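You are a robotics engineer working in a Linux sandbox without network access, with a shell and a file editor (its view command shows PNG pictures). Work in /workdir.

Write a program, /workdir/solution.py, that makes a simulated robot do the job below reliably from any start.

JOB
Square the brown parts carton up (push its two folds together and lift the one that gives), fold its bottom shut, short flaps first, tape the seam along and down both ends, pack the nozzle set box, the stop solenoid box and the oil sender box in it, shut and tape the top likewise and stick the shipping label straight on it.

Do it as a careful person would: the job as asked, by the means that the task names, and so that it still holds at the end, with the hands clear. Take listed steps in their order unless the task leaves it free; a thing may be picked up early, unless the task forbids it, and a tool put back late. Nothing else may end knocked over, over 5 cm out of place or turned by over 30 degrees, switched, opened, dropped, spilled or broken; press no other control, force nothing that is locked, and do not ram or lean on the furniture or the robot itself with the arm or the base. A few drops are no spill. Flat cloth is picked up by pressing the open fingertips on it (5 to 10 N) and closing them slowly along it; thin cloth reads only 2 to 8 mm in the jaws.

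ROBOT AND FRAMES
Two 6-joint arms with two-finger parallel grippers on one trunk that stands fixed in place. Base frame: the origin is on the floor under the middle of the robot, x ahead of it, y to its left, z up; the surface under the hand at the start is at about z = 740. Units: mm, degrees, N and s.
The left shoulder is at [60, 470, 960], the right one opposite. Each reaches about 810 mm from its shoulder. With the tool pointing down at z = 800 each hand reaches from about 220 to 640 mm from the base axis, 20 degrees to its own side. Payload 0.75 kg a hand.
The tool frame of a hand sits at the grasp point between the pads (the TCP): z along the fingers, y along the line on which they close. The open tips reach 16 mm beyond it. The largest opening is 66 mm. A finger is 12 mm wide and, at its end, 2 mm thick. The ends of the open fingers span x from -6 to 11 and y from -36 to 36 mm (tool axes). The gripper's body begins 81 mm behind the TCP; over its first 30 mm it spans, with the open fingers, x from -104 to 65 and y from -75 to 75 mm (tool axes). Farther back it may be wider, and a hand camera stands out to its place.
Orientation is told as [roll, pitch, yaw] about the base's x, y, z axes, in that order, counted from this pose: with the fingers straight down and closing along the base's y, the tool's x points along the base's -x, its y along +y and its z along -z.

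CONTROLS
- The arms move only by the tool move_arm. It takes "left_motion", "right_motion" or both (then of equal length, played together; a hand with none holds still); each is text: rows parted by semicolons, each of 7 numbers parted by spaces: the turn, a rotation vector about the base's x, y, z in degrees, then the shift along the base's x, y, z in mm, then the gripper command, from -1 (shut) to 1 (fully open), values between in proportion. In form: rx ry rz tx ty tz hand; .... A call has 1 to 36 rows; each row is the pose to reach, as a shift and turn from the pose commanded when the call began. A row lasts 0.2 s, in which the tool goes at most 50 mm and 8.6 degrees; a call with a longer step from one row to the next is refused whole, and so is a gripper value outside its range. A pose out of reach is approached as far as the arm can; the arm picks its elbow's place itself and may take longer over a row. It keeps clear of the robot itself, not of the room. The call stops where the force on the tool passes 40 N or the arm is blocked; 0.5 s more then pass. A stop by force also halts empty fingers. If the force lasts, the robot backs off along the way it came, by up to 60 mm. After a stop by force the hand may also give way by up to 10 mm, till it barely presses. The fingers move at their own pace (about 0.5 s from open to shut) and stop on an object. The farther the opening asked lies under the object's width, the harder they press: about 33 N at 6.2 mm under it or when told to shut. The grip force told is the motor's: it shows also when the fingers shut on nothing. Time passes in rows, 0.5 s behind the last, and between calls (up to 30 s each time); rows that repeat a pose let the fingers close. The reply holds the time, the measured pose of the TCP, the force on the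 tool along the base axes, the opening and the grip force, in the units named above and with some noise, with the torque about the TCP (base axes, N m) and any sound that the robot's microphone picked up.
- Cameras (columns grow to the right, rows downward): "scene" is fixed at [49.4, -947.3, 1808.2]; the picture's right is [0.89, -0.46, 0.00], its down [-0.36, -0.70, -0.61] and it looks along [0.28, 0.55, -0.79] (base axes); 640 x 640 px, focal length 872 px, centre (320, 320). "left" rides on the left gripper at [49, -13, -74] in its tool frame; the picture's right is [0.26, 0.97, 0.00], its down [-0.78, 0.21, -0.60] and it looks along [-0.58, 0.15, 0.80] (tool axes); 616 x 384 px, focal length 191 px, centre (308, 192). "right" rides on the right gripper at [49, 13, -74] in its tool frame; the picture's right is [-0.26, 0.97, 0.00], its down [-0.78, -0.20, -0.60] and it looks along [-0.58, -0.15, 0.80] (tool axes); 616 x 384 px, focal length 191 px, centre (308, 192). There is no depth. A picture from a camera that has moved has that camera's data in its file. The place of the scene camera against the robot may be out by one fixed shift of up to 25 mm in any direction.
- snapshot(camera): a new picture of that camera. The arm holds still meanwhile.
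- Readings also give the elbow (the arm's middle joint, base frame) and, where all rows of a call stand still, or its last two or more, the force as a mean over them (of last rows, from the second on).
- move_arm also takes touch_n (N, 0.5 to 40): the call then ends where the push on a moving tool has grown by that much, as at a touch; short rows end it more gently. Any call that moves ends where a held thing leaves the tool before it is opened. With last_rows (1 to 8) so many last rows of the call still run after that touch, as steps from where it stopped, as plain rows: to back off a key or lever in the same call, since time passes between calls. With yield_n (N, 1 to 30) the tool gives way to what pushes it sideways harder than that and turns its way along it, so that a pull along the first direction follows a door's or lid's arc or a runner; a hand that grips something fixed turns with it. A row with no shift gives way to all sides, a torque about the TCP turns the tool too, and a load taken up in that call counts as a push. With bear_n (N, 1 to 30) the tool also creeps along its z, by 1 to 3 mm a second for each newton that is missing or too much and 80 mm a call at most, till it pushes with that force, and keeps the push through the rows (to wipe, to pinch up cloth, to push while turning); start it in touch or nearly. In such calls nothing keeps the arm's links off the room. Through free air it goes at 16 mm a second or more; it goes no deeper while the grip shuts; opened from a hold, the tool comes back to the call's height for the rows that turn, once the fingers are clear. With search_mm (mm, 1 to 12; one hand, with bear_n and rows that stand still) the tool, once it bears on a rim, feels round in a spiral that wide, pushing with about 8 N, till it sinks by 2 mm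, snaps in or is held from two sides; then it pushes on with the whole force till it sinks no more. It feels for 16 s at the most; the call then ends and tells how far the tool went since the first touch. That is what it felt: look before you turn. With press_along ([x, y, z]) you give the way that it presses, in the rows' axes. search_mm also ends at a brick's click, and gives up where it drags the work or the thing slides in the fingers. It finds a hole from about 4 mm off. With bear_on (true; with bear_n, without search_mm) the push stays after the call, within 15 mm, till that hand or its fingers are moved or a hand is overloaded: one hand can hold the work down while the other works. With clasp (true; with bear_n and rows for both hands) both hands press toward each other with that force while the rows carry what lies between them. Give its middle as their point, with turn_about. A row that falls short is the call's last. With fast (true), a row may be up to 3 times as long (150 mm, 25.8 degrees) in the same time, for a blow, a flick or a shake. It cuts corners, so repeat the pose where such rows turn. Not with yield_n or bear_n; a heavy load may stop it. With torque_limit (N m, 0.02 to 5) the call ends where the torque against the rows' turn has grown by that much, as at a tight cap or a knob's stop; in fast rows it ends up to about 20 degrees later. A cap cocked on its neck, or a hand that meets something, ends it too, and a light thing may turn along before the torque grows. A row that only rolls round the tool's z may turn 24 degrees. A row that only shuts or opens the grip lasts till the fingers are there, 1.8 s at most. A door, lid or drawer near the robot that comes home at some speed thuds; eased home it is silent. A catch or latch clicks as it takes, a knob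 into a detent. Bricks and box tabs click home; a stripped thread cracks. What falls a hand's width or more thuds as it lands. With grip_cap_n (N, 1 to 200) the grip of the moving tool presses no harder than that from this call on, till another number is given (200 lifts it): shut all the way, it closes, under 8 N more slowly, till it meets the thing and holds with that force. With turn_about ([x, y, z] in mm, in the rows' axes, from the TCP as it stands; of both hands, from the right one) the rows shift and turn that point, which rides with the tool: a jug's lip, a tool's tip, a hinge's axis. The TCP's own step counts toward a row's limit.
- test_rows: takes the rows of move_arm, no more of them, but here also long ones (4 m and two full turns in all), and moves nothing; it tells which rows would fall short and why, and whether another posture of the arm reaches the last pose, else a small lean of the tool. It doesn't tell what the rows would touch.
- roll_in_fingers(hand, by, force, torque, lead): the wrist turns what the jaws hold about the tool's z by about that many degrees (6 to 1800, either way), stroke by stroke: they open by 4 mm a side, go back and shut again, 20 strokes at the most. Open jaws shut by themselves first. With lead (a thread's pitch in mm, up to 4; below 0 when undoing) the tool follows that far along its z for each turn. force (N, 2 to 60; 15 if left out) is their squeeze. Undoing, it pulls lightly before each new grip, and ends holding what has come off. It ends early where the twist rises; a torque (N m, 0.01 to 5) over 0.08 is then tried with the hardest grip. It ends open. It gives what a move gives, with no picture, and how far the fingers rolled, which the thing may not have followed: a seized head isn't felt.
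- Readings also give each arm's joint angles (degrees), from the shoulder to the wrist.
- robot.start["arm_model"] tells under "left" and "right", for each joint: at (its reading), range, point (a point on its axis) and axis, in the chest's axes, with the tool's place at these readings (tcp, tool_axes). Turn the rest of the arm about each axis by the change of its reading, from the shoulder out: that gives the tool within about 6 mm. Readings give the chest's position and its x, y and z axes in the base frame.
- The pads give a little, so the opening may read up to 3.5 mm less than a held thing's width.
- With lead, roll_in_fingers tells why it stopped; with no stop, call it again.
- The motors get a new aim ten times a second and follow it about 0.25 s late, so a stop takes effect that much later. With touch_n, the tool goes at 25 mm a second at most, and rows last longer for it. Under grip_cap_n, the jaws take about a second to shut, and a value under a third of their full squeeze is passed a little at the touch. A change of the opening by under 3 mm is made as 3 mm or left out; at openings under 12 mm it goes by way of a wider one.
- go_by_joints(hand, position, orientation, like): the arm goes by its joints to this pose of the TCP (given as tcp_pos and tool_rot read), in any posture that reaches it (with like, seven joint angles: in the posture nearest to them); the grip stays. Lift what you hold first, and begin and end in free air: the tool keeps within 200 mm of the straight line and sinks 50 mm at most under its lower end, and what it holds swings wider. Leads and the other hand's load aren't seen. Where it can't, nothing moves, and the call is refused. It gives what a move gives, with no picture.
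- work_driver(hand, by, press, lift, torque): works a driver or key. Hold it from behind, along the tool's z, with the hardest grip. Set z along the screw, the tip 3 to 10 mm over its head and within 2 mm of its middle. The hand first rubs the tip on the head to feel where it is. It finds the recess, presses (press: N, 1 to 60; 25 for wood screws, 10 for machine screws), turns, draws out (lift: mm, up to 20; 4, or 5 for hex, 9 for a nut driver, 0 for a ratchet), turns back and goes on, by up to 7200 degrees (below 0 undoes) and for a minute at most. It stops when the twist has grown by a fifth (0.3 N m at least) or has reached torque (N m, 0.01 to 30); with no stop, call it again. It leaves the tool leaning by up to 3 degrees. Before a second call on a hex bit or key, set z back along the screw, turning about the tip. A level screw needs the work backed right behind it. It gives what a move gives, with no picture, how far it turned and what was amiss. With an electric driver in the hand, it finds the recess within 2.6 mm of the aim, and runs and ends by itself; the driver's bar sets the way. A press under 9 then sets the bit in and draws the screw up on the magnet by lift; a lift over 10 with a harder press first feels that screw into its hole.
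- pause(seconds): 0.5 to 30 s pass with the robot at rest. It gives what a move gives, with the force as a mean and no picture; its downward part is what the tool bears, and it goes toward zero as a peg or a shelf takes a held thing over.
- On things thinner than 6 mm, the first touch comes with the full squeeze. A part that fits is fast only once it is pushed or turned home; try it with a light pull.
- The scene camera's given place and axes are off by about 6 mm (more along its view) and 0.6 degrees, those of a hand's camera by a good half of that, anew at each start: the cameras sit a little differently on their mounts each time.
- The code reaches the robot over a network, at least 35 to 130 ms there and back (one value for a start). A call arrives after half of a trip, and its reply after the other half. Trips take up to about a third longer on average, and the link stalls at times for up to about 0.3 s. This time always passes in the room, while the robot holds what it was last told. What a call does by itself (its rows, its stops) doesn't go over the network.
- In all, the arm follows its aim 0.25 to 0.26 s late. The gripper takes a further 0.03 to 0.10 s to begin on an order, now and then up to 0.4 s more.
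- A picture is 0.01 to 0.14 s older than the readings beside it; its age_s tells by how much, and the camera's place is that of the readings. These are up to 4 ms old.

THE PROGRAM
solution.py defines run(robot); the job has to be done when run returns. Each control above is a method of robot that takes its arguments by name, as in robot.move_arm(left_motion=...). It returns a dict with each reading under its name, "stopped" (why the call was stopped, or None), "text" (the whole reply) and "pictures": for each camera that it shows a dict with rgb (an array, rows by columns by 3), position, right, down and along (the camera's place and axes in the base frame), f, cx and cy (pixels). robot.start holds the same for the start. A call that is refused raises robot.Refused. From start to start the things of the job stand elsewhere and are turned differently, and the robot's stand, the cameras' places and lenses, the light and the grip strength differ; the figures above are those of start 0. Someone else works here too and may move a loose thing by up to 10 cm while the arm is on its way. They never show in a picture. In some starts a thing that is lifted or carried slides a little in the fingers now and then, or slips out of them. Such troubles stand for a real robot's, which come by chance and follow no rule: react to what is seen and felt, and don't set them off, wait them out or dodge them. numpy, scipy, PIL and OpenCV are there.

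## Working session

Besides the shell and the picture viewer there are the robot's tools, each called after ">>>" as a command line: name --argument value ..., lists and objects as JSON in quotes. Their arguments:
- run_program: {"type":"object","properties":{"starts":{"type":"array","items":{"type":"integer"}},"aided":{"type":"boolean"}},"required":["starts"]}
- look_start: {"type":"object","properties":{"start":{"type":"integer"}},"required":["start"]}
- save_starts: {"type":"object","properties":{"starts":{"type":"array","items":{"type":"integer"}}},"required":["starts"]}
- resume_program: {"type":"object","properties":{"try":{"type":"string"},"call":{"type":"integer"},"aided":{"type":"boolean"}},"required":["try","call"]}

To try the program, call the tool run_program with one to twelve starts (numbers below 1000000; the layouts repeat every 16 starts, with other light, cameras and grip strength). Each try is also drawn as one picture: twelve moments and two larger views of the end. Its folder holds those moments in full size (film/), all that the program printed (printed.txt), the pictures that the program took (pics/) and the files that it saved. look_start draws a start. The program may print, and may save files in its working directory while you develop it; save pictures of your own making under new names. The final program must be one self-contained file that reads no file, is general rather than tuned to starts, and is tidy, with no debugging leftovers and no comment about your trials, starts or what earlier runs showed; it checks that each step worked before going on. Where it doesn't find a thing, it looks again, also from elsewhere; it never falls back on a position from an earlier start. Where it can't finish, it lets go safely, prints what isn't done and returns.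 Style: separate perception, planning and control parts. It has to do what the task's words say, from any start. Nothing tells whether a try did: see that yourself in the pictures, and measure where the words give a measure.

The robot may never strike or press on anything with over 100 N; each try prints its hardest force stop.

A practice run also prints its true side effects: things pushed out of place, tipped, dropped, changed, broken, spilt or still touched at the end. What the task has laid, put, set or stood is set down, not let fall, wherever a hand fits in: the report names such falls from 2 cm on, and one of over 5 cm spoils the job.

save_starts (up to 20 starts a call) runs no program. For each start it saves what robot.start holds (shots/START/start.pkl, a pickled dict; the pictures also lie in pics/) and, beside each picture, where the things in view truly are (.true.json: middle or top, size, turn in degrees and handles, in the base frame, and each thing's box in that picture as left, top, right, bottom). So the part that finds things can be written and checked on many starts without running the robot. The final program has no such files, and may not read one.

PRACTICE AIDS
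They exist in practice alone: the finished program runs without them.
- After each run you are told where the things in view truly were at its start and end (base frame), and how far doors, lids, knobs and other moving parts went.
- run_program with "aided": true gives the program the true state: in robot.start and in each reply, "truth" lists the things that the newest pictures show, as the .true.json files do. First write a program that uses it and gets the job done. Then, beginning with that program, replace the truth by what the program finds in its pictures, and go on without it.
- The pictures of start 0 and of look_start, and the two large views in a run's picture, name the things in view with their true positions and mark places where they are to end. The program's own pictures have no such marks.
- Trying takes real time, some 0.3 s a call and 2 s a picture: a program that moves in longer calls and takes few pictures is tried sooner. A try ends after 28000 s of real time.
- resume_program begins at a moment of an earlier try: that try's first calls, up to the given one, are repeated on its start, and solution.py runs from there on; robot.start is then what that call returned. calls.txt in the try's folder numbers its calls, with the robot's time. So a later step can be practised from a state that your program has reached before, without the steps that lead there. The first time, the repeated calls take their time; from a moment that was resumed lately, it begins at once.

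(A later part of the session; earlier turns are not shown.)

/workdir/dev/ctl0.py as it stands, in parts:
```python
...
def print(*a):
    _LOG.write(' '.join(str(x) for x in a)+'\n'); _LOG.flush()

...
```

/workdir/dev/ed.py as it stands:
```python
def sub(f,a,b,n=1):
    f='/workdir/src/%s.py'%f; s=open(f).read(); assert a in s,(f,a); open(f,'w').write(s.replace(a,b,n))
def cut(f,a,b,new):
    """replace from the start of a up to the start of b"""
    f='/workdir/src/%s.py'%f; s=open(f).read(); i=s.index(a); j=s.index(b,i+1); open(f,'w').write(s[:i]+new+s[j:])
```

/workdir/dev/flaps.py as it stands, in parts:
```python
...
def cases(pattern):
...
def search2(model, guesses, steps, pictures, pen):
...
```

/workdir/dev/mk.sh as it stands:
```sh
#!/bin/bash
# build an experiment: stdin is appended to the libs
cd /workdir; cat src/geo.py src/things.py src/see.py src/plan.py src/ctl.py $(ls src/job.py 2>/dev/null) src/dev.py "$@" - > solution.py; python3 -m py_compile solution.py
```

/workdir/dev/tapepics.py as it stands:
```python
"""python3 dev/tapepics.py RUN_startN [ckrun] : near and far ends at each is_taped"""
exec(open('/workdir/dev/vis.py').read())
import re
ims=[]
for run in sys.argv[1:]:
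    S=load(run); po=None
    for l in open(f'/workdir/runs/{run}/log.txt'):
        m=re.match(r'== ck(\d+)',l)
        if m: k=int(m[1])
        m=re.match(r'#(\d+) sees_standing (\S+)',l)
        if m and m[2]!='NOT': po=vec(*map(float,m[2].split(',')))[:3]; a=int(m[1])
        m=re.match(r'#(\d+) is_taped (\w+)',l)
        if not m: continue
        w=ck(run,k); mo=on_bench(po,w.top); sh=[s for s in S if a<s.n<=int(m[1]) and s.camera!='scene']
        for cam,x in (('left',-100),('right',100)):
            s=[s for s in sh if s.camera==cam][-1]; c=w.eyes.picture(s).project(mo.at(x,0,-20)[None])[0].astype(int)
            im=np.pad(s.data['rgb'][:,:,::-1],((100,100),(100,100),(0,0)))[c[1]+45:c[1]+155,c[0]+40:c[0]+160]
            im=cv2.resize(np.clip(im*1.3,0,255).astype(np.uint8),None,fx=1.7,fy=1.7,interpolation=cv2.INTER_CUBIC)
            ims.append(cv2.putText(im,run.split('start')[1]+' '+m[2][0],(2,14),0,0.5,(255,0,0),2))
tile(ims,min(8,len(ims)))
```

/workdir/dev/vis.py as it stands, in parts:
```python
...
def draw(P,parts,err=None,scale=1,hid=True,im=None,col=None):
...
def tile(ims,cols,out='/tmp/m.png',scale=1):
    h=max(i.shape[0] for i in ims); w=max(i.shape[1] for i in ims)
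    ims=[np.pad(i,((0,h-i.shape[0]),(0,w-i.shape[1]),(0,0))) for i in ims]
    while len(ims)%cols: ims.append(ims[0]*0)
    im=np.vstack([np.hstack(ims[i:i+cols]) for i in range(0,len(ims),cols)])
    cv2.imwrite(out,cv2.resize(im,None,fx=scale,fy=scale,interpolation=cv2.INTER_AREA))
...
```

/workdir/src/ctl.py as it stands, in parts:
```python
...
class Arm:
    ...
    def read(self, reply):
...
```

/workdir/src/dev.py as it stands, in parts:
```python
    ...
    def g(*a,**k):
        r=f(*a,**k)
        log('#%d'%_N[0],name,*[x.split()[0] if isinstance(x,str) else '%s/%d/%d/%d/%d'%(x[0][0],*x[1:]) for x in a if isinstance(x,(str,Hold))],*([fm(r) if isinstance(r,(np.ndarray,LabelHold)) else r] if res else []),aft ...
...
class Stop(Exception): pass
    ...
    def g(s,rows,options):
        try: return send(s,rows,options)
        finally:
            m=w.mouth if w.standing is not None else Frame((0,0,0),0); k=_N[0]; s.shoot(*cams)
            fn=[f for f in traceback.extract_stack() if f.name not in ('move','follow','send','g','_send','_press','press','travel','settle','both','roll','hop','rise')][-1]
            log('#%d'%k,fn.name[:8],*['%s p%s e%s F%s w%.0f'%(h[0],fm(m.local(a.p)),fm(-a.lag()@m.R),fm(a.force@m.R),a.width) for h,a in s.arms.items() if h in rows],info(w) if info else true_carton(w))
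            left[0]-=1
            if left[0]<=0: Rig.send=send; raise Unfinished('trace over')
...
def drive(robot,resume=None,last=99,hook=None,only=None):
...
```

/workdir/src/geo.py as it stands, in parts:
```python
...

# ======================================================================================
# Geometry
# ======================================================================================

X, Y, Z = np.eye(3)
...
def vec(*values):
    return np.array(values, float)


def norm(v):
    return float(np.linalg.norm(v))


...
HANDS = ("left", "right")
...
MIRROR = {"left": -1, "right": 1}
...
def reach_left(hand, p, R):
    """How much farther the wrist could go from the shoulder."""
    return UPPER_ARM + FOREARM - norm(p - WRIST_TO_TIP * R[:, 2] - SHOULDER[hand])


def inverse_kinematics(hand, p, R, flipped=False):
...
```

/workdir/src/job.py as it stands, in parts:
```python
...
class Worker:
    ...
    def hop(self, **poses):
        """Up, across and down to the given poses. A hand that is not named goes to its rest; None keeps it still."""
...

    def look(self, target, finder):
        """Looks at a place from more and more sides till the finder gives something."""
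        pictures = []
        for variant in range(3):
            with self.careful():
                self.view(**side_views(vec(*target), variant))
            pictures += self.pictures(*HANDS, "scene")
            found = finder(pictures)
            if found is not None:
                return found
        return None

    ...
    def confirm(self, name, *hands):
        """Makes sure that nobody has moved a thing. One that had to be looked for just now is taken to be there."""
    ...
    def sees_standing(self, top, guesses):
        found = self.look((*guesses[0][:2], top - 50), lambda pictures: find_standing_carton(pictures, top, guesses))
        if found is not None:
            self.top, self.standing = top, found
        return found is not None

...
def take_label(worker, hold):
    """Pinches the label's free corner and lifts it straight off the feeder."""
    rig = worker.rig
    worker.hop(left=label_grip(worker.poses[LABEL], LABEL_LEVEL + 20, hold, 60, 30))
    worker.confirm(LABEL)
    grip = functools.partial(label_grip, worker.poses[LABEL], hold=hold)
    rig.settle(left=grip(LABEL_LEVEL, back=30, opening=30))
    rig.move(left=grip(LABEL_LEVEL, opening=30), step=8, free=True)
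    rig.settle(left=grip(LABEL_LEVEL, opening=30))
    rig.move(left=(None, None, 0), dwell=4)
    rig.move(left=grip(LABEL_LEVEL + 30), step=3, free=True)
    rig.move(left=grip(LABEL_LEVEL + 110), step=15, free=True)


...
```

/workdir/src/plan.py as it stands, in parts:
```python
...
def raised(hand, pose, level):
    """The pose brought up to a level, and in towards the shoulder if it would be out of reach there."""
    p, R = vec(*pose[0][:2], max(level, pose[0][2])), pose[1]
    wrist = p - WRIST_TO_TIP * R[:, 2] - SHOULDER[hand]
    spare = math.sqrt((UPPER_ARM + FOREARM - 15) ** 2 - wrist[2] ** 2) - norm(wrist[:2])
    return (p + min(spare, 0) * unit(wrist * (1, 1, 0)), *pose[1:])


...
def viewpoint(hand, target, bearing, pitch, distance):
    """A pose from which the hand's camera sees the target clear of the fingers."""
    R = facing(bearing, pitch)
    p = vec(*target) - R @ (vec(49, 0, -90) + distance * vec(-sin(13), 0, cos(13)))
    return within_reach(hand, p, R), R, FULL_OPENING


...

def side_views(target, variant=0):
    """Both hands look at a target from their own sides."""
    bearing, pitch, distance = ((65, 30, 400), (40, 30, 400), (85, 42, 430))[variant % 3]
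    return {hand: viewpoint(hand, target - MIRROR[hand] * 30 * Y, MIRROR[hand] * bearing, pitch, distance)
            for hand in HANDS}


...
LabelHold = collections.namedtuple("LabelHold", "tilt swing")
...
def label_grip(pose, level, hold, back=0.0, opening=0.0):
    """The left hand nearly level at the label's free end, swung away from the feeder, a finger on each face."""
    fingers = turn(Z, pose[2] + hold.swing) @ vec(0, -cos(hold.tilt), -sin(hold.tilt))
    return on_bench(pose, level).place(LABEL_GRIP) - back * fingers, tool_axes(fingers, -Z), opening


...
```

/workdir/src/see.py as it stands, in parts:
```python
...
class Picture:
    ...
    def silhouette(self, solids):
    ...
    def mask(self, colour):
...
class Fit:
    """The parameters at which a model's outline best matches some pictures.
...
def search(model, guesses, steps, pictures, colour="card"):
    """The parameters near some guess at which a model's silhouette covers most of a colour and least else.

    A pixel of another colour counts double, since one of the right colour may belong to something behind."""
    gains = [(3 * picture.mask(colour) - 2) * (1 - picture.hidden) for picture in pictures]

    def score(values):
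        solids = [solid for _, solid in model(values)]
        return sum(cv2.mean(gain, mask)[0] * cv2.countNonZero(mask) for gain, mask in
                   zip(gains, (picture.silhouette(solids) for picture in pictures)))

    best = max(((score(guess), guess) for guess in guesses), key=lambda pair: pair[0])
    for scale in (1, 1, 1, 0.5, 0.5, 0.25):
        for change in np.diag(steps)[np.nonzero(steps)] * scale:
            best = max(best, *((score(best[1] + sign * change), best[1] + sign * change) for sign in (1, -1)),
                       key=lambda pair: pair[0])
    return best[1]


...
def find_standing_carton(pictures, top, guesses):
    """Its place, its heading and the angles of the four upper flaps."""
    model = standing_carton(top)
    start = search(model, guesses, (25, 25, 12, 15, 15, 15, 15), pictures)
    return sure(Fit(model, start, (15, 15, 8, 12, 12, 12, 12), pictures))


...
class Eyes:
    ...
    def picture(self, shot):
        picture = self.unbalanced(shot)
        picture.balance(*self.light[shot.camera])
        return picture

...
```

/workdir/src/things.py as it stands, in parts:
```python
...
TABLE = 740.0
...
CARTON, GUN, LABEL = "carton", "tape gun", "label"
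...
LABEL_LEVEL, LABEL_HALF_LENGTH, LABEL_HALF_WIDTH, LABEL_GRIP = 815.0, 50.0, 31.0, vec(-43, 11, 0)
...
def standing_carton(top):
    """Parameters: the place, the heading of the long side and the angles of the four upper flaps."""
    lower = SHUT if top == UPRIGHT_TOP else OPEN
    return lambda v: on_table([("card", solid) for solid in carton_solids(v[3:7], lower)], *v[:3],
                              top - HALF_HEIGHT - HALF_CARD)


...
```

View /tmp/m.png

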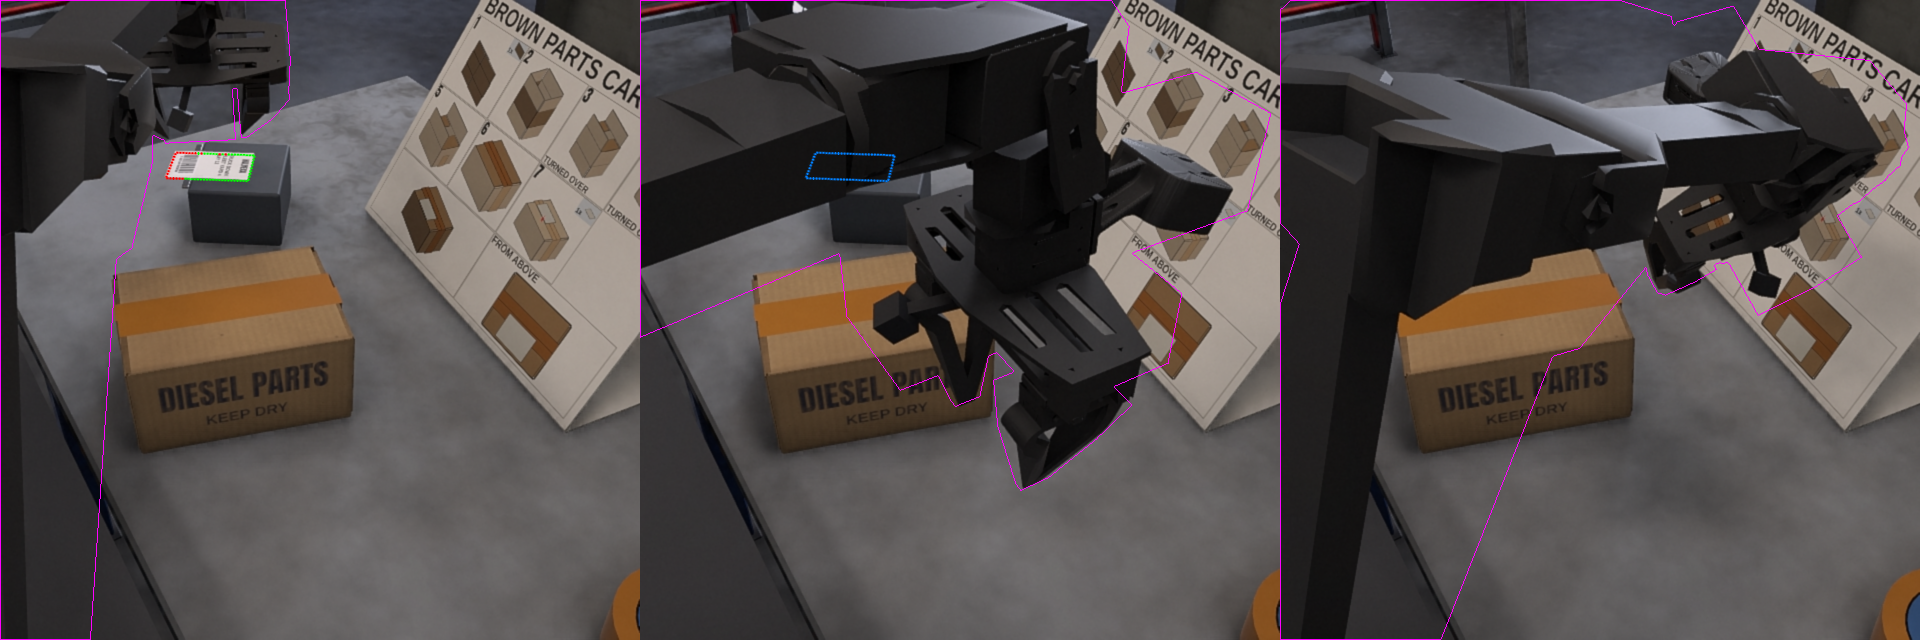

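```bash
cd /workdir && cat > /tmp/c.py <<'EOF'
__name__='x'
exec(open('/workdir/dev/flaps.py').read())
o={}
for run,step,n,w,sh,top,G,est,tr in cases(sys.argv[1:]):
    if step not in (2,7,3,12): continue
    if step in (2,7): G=[vec(*G[0][:3],a,b,c,c) for a in (0,90) for b in (0,90) for c in (0,45)]
    P=[w.eyes.picture(s) for s in sh]; m=standing_carton(top)
    for pen in (1.5,2,3):
        st=search2(m,G,(25,25,12,0,0,0,0),P,pen)
        st=search2(m,[vec(*st[:3],*g[3:]) for g in G],(8,8,4,15,15,15,15),P,pen)
        f=Fit(m,st,(15,15,8,12,12,12,12),P).values
        o.setdefault((step in (2,7),pen),[]).append(int(np.abs(f[3:]).max() if step in (2,7) else f[3:5].min()))
for k,v in o.items(): print(k,sorted(v))
EOF
python3 /tmp/c.py '110_*' & python3 /tmp/c.py '108_*' '102_*'; wait
```

```text
(True, 1.5) [2, 2, 5, 5, 7, 89, 89, 89, 89, 89, 89]
(True, 2) [2, 2, 5, 7, 89, 89, 89, 89, 89, 89, 89]
(True, 3) [2, 2, 6, 7, 89, 89, 89, 89, 89, 89, 89]
(False, 1.5) [75, 84, 87, 88, 88, 89, 89, 89, 89, 90, 90, 90]
(False, 2) [78, 84, 87, 88, 88, 89, 89, 89, 89, 90, 90, 90]
(False, 3) [83, 87, 88, 88, 89, 89, 89, 89, 90, 90, 90, 90]
(True, 1.5) [1, 1, 2, 2, 4, 4, 89, 89, 89, 89, 89, 90]
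(True, 2) [1, 1, 2, 3, 4, 4, 89, 89, 89, 89, 89, 90]
(True, 3) [1, 1, 2, 3, 3, 4, 4, 89, 89, 89, 89, 89]
(False, 1.5) [86, 87, 87, 88, 89, 89, 89, 89, 90, 97]
(False, 2) [86, 87, 87, 88, 89, 89, 89, 89, 90, 97]
(False, 3) [86, 87, 87, 89, 89, 89, 89, 89, 90, 97]
```

```bash
cd /workdir && cat > /tmp/c.py <<'EOF'
__name__='x'
exec(open('/workdir/dev/flaps.py').read())
ims=[]
for run,step,n,w,sh,top,G,est,tr in cases(sys.argv[1:]):
    if step not in (2,7): continue
    G=[vec(*G[0][:3],a,b,c,c) for a in (0,90) for b in (0,90) for c in (0,45)]
    P=[w.eyes.picture(s) for s in sh]; m=standing_carton(top)
    st=search2(m,G,(25,25,12,0,0,0,0),P,2)
    st=search2(m,[vec(*st[:3],*g[3:]) for g in G],(8,8,4,15,15,15,15),P,2)
    o=[]
    for i in (3,4):
        up=est.copy(); dn=est.copy(); dn[i]=90
        for p in P:
            d=(p.silhouette([s for _,s in m(up)])>p.silhouette([s for _,s in m(dn)]))&(p.hidden==0)
            o.append('%d/%d'%(p.mask('card')[d].sum(),d.sum()))
        o.append('|')
    print(run,step,st,est[:3],*o)
    if st[3:].max()>60 and len(ims)<6:
        for p in P:
            im=draw(p,m(est)); im[p.mask('card')>0]//=2; ims.append(im[:384,:616])
tile(ims,3,scale=0.8)
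EOF
python3 /tmp/c.py '110_*'
```

```text
110_start1 2 [349.5 -61.8 -20.    7.5  90.    3.8   7.5] [352. -63. -23.] 985/1135 348/443 67/90 | 80/82 98/103 3/11 |
110_start1 7 [334.  -10.  -22.    7.5  90.    7.5   3.8] [336. -12. -22.] 875/1058 469/509 14/70 | 10/17 21/26 0/0 |
110_start10 2 [362.  -63.8 -20.    3.8   0.    3.8   7.5] [362. -64. -20.] 1131/1197 411/569 144/162 | 61/62 104/170 522/577 |
110_start10 7 [340.  -10.  -21.    7.5  90.    7.5   0. ] [338. -14. -23.] 968/1090 513/540 0/56 | 0/18 95/140 454/529 |
110_start11 2 [362.  -64.  -23.    3.8   0.    7.5   7.5] [357. -65. -20.] 959/1064 444/557 441/505 | 0/27 139/179 68/166 |
110_start11 7 [338.   -3.8 -21.    3.8  90.    7.5   3.8] [338.  -9. -22.] 892/1058 448/517 180/295 | 0/24 61/134 241/285 |
110_start12 2 [362.  -61.8 -23.    3.8   0.    7.5   7.5] [361. -65. -22.] 1033/1161 382/526 89/103 | 53/55 88/165 391/431 |
110_start12 7 [329.  -40.  -12.    7.5  90.    7.5   0. ] [329. -42. -12.] 770/936 571/614 47/114 | 14/20 103/174 110/119 |
110_start4 2 [364.  -68.  -21.    3.8  90.    3.8  15. ] [363. -64. -20.] 1052/1110 412/543 2306/2341 | 29/29 109/152 156/204 |
110_start6 2 [362.  -63.8 -21.    7.5   0.    3.8   7.5] [358. -63. -19.] 992/1070 404/519 774/932 | 8/43 50/104 858/1007 |
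110_start6 7 [336.   -8.  -20.    0.   90.    7.5   7.5] [338. -11. -21.] 875/1043 485/568 706/856 | 0/34 61/137 338/380 |
```

```bash
cd /workdir && python3 - <<'EOF'
exec(open('/workdir/dev/ed.py').read())
sub('see','''    gains = [(3 * picture.mask(colour) - 2) * (1 - picture.hidden) for picture in pictures]''','''    pixel_areas = [float(norm(picture.position - (*guesses[0][:2], TABLE)) / picture.f) ** 2 for picture in pictures]
    gains = [(3 * picture.mask(colour) - 2) * (1 - picture.hidden) * area for picture, area in zip(pictures, pixel_areas)]''')
cut('plan','def side_views(','''

# ======================================================================================
# Planning: squaring''','''def side_views(target, variant=0, skew=0.0):
    """Both hands look at a target from their own sides, the right one from further ahead by `skew`."""
    bearing, pitch, distance = ((65, 30, 400), (40, 30, 400), (85, 42, 430))[variant % 3]
    bearings = dict(left=-bearing, right=min(115, bearing + skew))
    return {hand: viewpoint(hand, target - MIRROR[hand] * 30 * Y, bearings[hand], pitch, distance) for hand in HANDS}
''')
sub('job','def look(self, target, finder):','def look(self, target, finder, skew=0.0):')
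sub('job','side_views(vec(*target), variant))','side_views(vec(*target), variant, skew))')
sub('job','''        found = self.look((*guesses[0][:2], top - 50), lambda pictures: find_standing_carton(pictures, top, guesses))''','''        """The hands look from opposite corners, so that each sees one short flap against the table."""
        found = self.look((*guesses[0][:2], top - 50), lambda pictures: find_standing_carton(pictures, top, guesses), 48)''')
sub('job','''    worker.hop(left=label_grip(worker.poses[LABEL], LABEL_LEVEL + 20, hold, 60, 30))
    worker.confirm(LABEL)''','''    watch = side_views(vec(*worker.poses[LABEL][:2], TABLE))["right"]
    worker.hop(left=label_grip(worker.poses[LABEL], LABEL_LEVEL + 20, hold, 60, 30), right=raised("right", watch, worker.clear_level))
    worker.confirm(LABEL, "right")''')
EOF
grep -n MIRROR src/geo.py; cat > /tmp/a.py <<'EOF'
exec(open('/workdir/dev/vis.py').read())
for t in ((362,-68,864),(338,-12,795),(400,-150,864),(300,30,795)):
    for v in range(3):
        for h,p in side_views(vec(*t),v,48).items(): print(t,v,h,p[0].round(),inverse_kinematics(h,*p[:2]).round(),round(reach_left(h,*p[:2]))) if h=='right' else 0
for t in ((481,218),(520,100),(450,250)):
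    p=side_views(vec(*t,TABLE))['right']; print(p[0].round(), label_grip(vec(*t,-30),835,LabelHold(8,15),60,30)[0].round())
EOF
python3 /tmp/a.py
```

```text
101:MIRROR = {"left": -1, "right": 1}
124:    s, m = -1 if flipped else 1, MIRROR[hand]
143:    m = MIRROR[hand]
(362, -68, 864) 0 right [ 434. -269. 1103.] [ 14.  15.  65.  31. 104. -93.] 65
(362, -68, 864) 1 right [ 356. -283. 1103.] [ 15. -11.  96.  29.  86. -73.] 158
(362, -68, 864) 2 right [ 470. -330. 1077.] [   1.   23.   62.   40.  109. -105.] 59
(338, -12, 795) 0 right [ 410. -213. 1034.] [ 22.  13.  81.  30.  87. -93.] 109
(338, -12, 795) 1 right [ 332. -227. 1034.] [ 27. -11. 109.  28.  68. -69.] 208
(338, -12, 795) 2 right [ 446. -274. 1008.] [   8.   20.   81.   40.   93. -109.] 109
(400, -150, 864) 0 right [ 472. -351. 1103.] [   3.   21.   55.   30.  112. -101.] 44
(400, -150, 864) 1 right [ 394. -365. 1103.] [ -1.  -6.  91.  30.  94. -86.] 139
(400, -150, 864) 2 right [ 505. -411. 1075.] [  -8.   34.   44.   41.  121. -108.] 25
(300, 30, 795) 0 right [ 372. -171. 1034.] [ 29.   9.  85.  30.  83. -87.] 122
(300, 30, 795) 1 right [ 294. -185. 1034.] [ 38. -13. 111.  25.  64. -58.] 216
(300, 30, 795) 2 right [ 408. -232. 1008.] [  15.   14.   89.   41.   87. -106.] 135
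[403.  20. 979.] [465. 306. 843.]
[442. -98. 979.] [504. 188. 843.]
[372.  52. 979.] [434. 338. 843.]
```

```bash
cd /workdir && python3 dev/tapepics.py 110_start6 110_start1 && sed -n '/ck14/,/ck15/p' runs/110_start6/log.txt | head -30 && sed -n 430,456p runs/110_start6/calls.txt | cut -c1-150
```

```text
== ck14 @408 t=651.4 tape_seam
#412 locate tape 467,-503,342 err 9,0,1
#416 glance tape right 467,-502,341 err 9,1,0
#429 find_held_gun 0,-3,8,1,2,0 
#433 press l lag14 depth14 F20
  SND#435 ['heard: rip, rip']
  SND#436 ['heard: rip, rip']
  SND#438 ['heard: rip']
#440 press l lag14 depth14 F17
  SND#441 ['heard: rip']
  SND#444 ['heard: rip, rip, rip, rip, rip']
  SND#446 ['heard: rip']
  SND#451 ['heard: snap']
#466 sees_standing 370,-71,-16,84,85,92,108 true 361,-70,-15 b90 f90 l90 r90 w89
#477 is_taped False 
#482 locate tape 474,-504,341 err 9,0,1
#486 glance tape right 474,-503,341 err 9,1,1
#499 find_held_gun 1,-3,9,1,2,0 
#503 press l lag14 depth14 F18
  SND#505 ['heard: rip, rip']
  SND#506 ['heard: rip, rip']
  SND#507 ['heard: rip']
#510 press l lag14 depth14 F16
  SND#514 ['heard: rip, rip, rip, rip, rip']
  SND#516 ['heard: rip, rip, snap']
#536 sees_standing 370,-71,-16,83,84,90,87 true 362,-70,-16 b90 f90 l90 r90 w89
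#547 is_taped True 
== ck15 @547 t=906.6 stick_label
430 681.9 s move_arm
431 682.6 s move_arm
432 684.4 s move_arm
433 686.1 s move_arm
434 688.3 s move_arm
435 692.5 s move_arm
436 700.4 s move_arm
437 701.4 s move_arm
438 703.3 s move_arm
439 707.7 s move_arm
440 710.6 s move_arm
441 713.0 s move_arm
442 714.4 s move_arm
443 715.8 s move_arm
444 723.0 s move_arm
445 729.1 s move_arm
446 737.1 s move_arm
447 738.9 s move_arm
448 740.3 s move_arm
449 741.2 s move_arm
450 745.5 s move_arm
451 747.9 s move_arm
452 749.4 s move_arm
453 751.4 s move_arm
454 752.7 s move_arm
455 756.7 s move_arm
456 757.6 s move_arm
```

View /tmp/m.png

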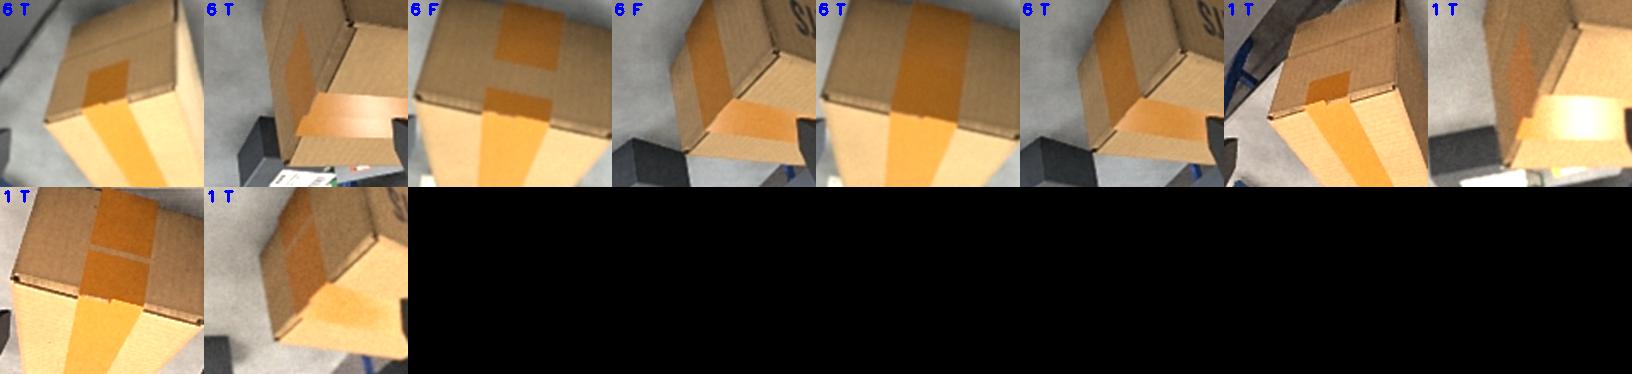

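```bash
cd /workdir && dev/mk.sh <<'EOF'
def run(robot): drive(robot)
EOF
python3 dev/fake.py 7 10 2>&1 | tail -5; cat dev/sum.py | head -40
```

```text
7 | == ck17 @401 t=812 END | takes 5 | ['8,15'] | ck1:#0 left [ 57. 46. 27. 0. 108. 49.] 6 | ck7:#187 right [ 49. 52. 25. 0. 103. -21.] 5 | arms fold_sides_together -2 | arms fold_sides -3 | arms fold_sides_singly -4
10 | == ck17 @386 t=802 END | takes 7 | ['8,25'] | ck7:#191 right [ 49. 52. 25. 0. 103. -21.] 5 | arms fold_sides_together -2 | arms fold_sides -3 | arms fold_sides_singly -4
"""Compact summary of the logs of a run number: python3 dev/sum.py 100 [starts] [-from ck] """
import sys,glob,re
a=sys.argv[1:]; lo,hi=0,99
if '-k' in a: i=a.index('-k'); r=a[i+1].split('-'); lo=int(r[0]); hi=int(r[-1]); a=a[:i]+a[i+2:]
brief='-b' in a; a=[x for x in a if x!='-b']
for d in sorted(glob.glob('/workdir/runs/%03d_start*'%int(a[0])),key=lambda d:int(d.split('start')[1])):
    st=d.split('start')[1]
    if len(a)>1 and st not in a[1:]: continue
    out=[]; ck=0; last=''
    for l in open(d+'/log.txt').read().split('\n'):
        if l.startswith('=='): ck=int(l.split()[1][2:]); last=l; 
        if not l.strip() or not lo<=ck<=hi: continue
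        if l.startswith('=='): out.append('\n[%d@%s]'%(ck,l.split()[2][1:])) if not brief else 0; continue
        if 'glance' in l and 'None' not in l: continue
        if brief and l.startswith('#') and not re.search('None|NOT|False|tilt|^# true|is_packed oil',l): continue
        l=re.sub(r"\['heard: (.*)'\]",r'\1',l.strip()).replace('sees_standing ','').replace('find_','').replace('true ','T').replace('stopped in row ','r').replace('the force on the tool passed its limit','force')
        if brief and l.startswith('SND') and not re.search('thud|crack',l): continue
        if l.startswith(('IKWARN','STOP')):
            warn=warn+1 if out and out[-1].startswith(('IKWARN','STOP','[%d]IKWARN'%ck,'[%d]STOP'%ck)) else 0
            if warn>1: continue
            l=l.replace("hand out of reach, approached as far as the arm can",'OOR').replace(' (1 is at the shoulder)','')[:110]
        if l.startswith('SND') and set(re.findall('[a-z]+',l))=={'rip'} and out[-1].startswith('SND'): continue
        out.append(('[%d]'%ck if brief else '')+l[:230]+';')
    print('--- %s'%st,last[3:],' '.join(out))
```

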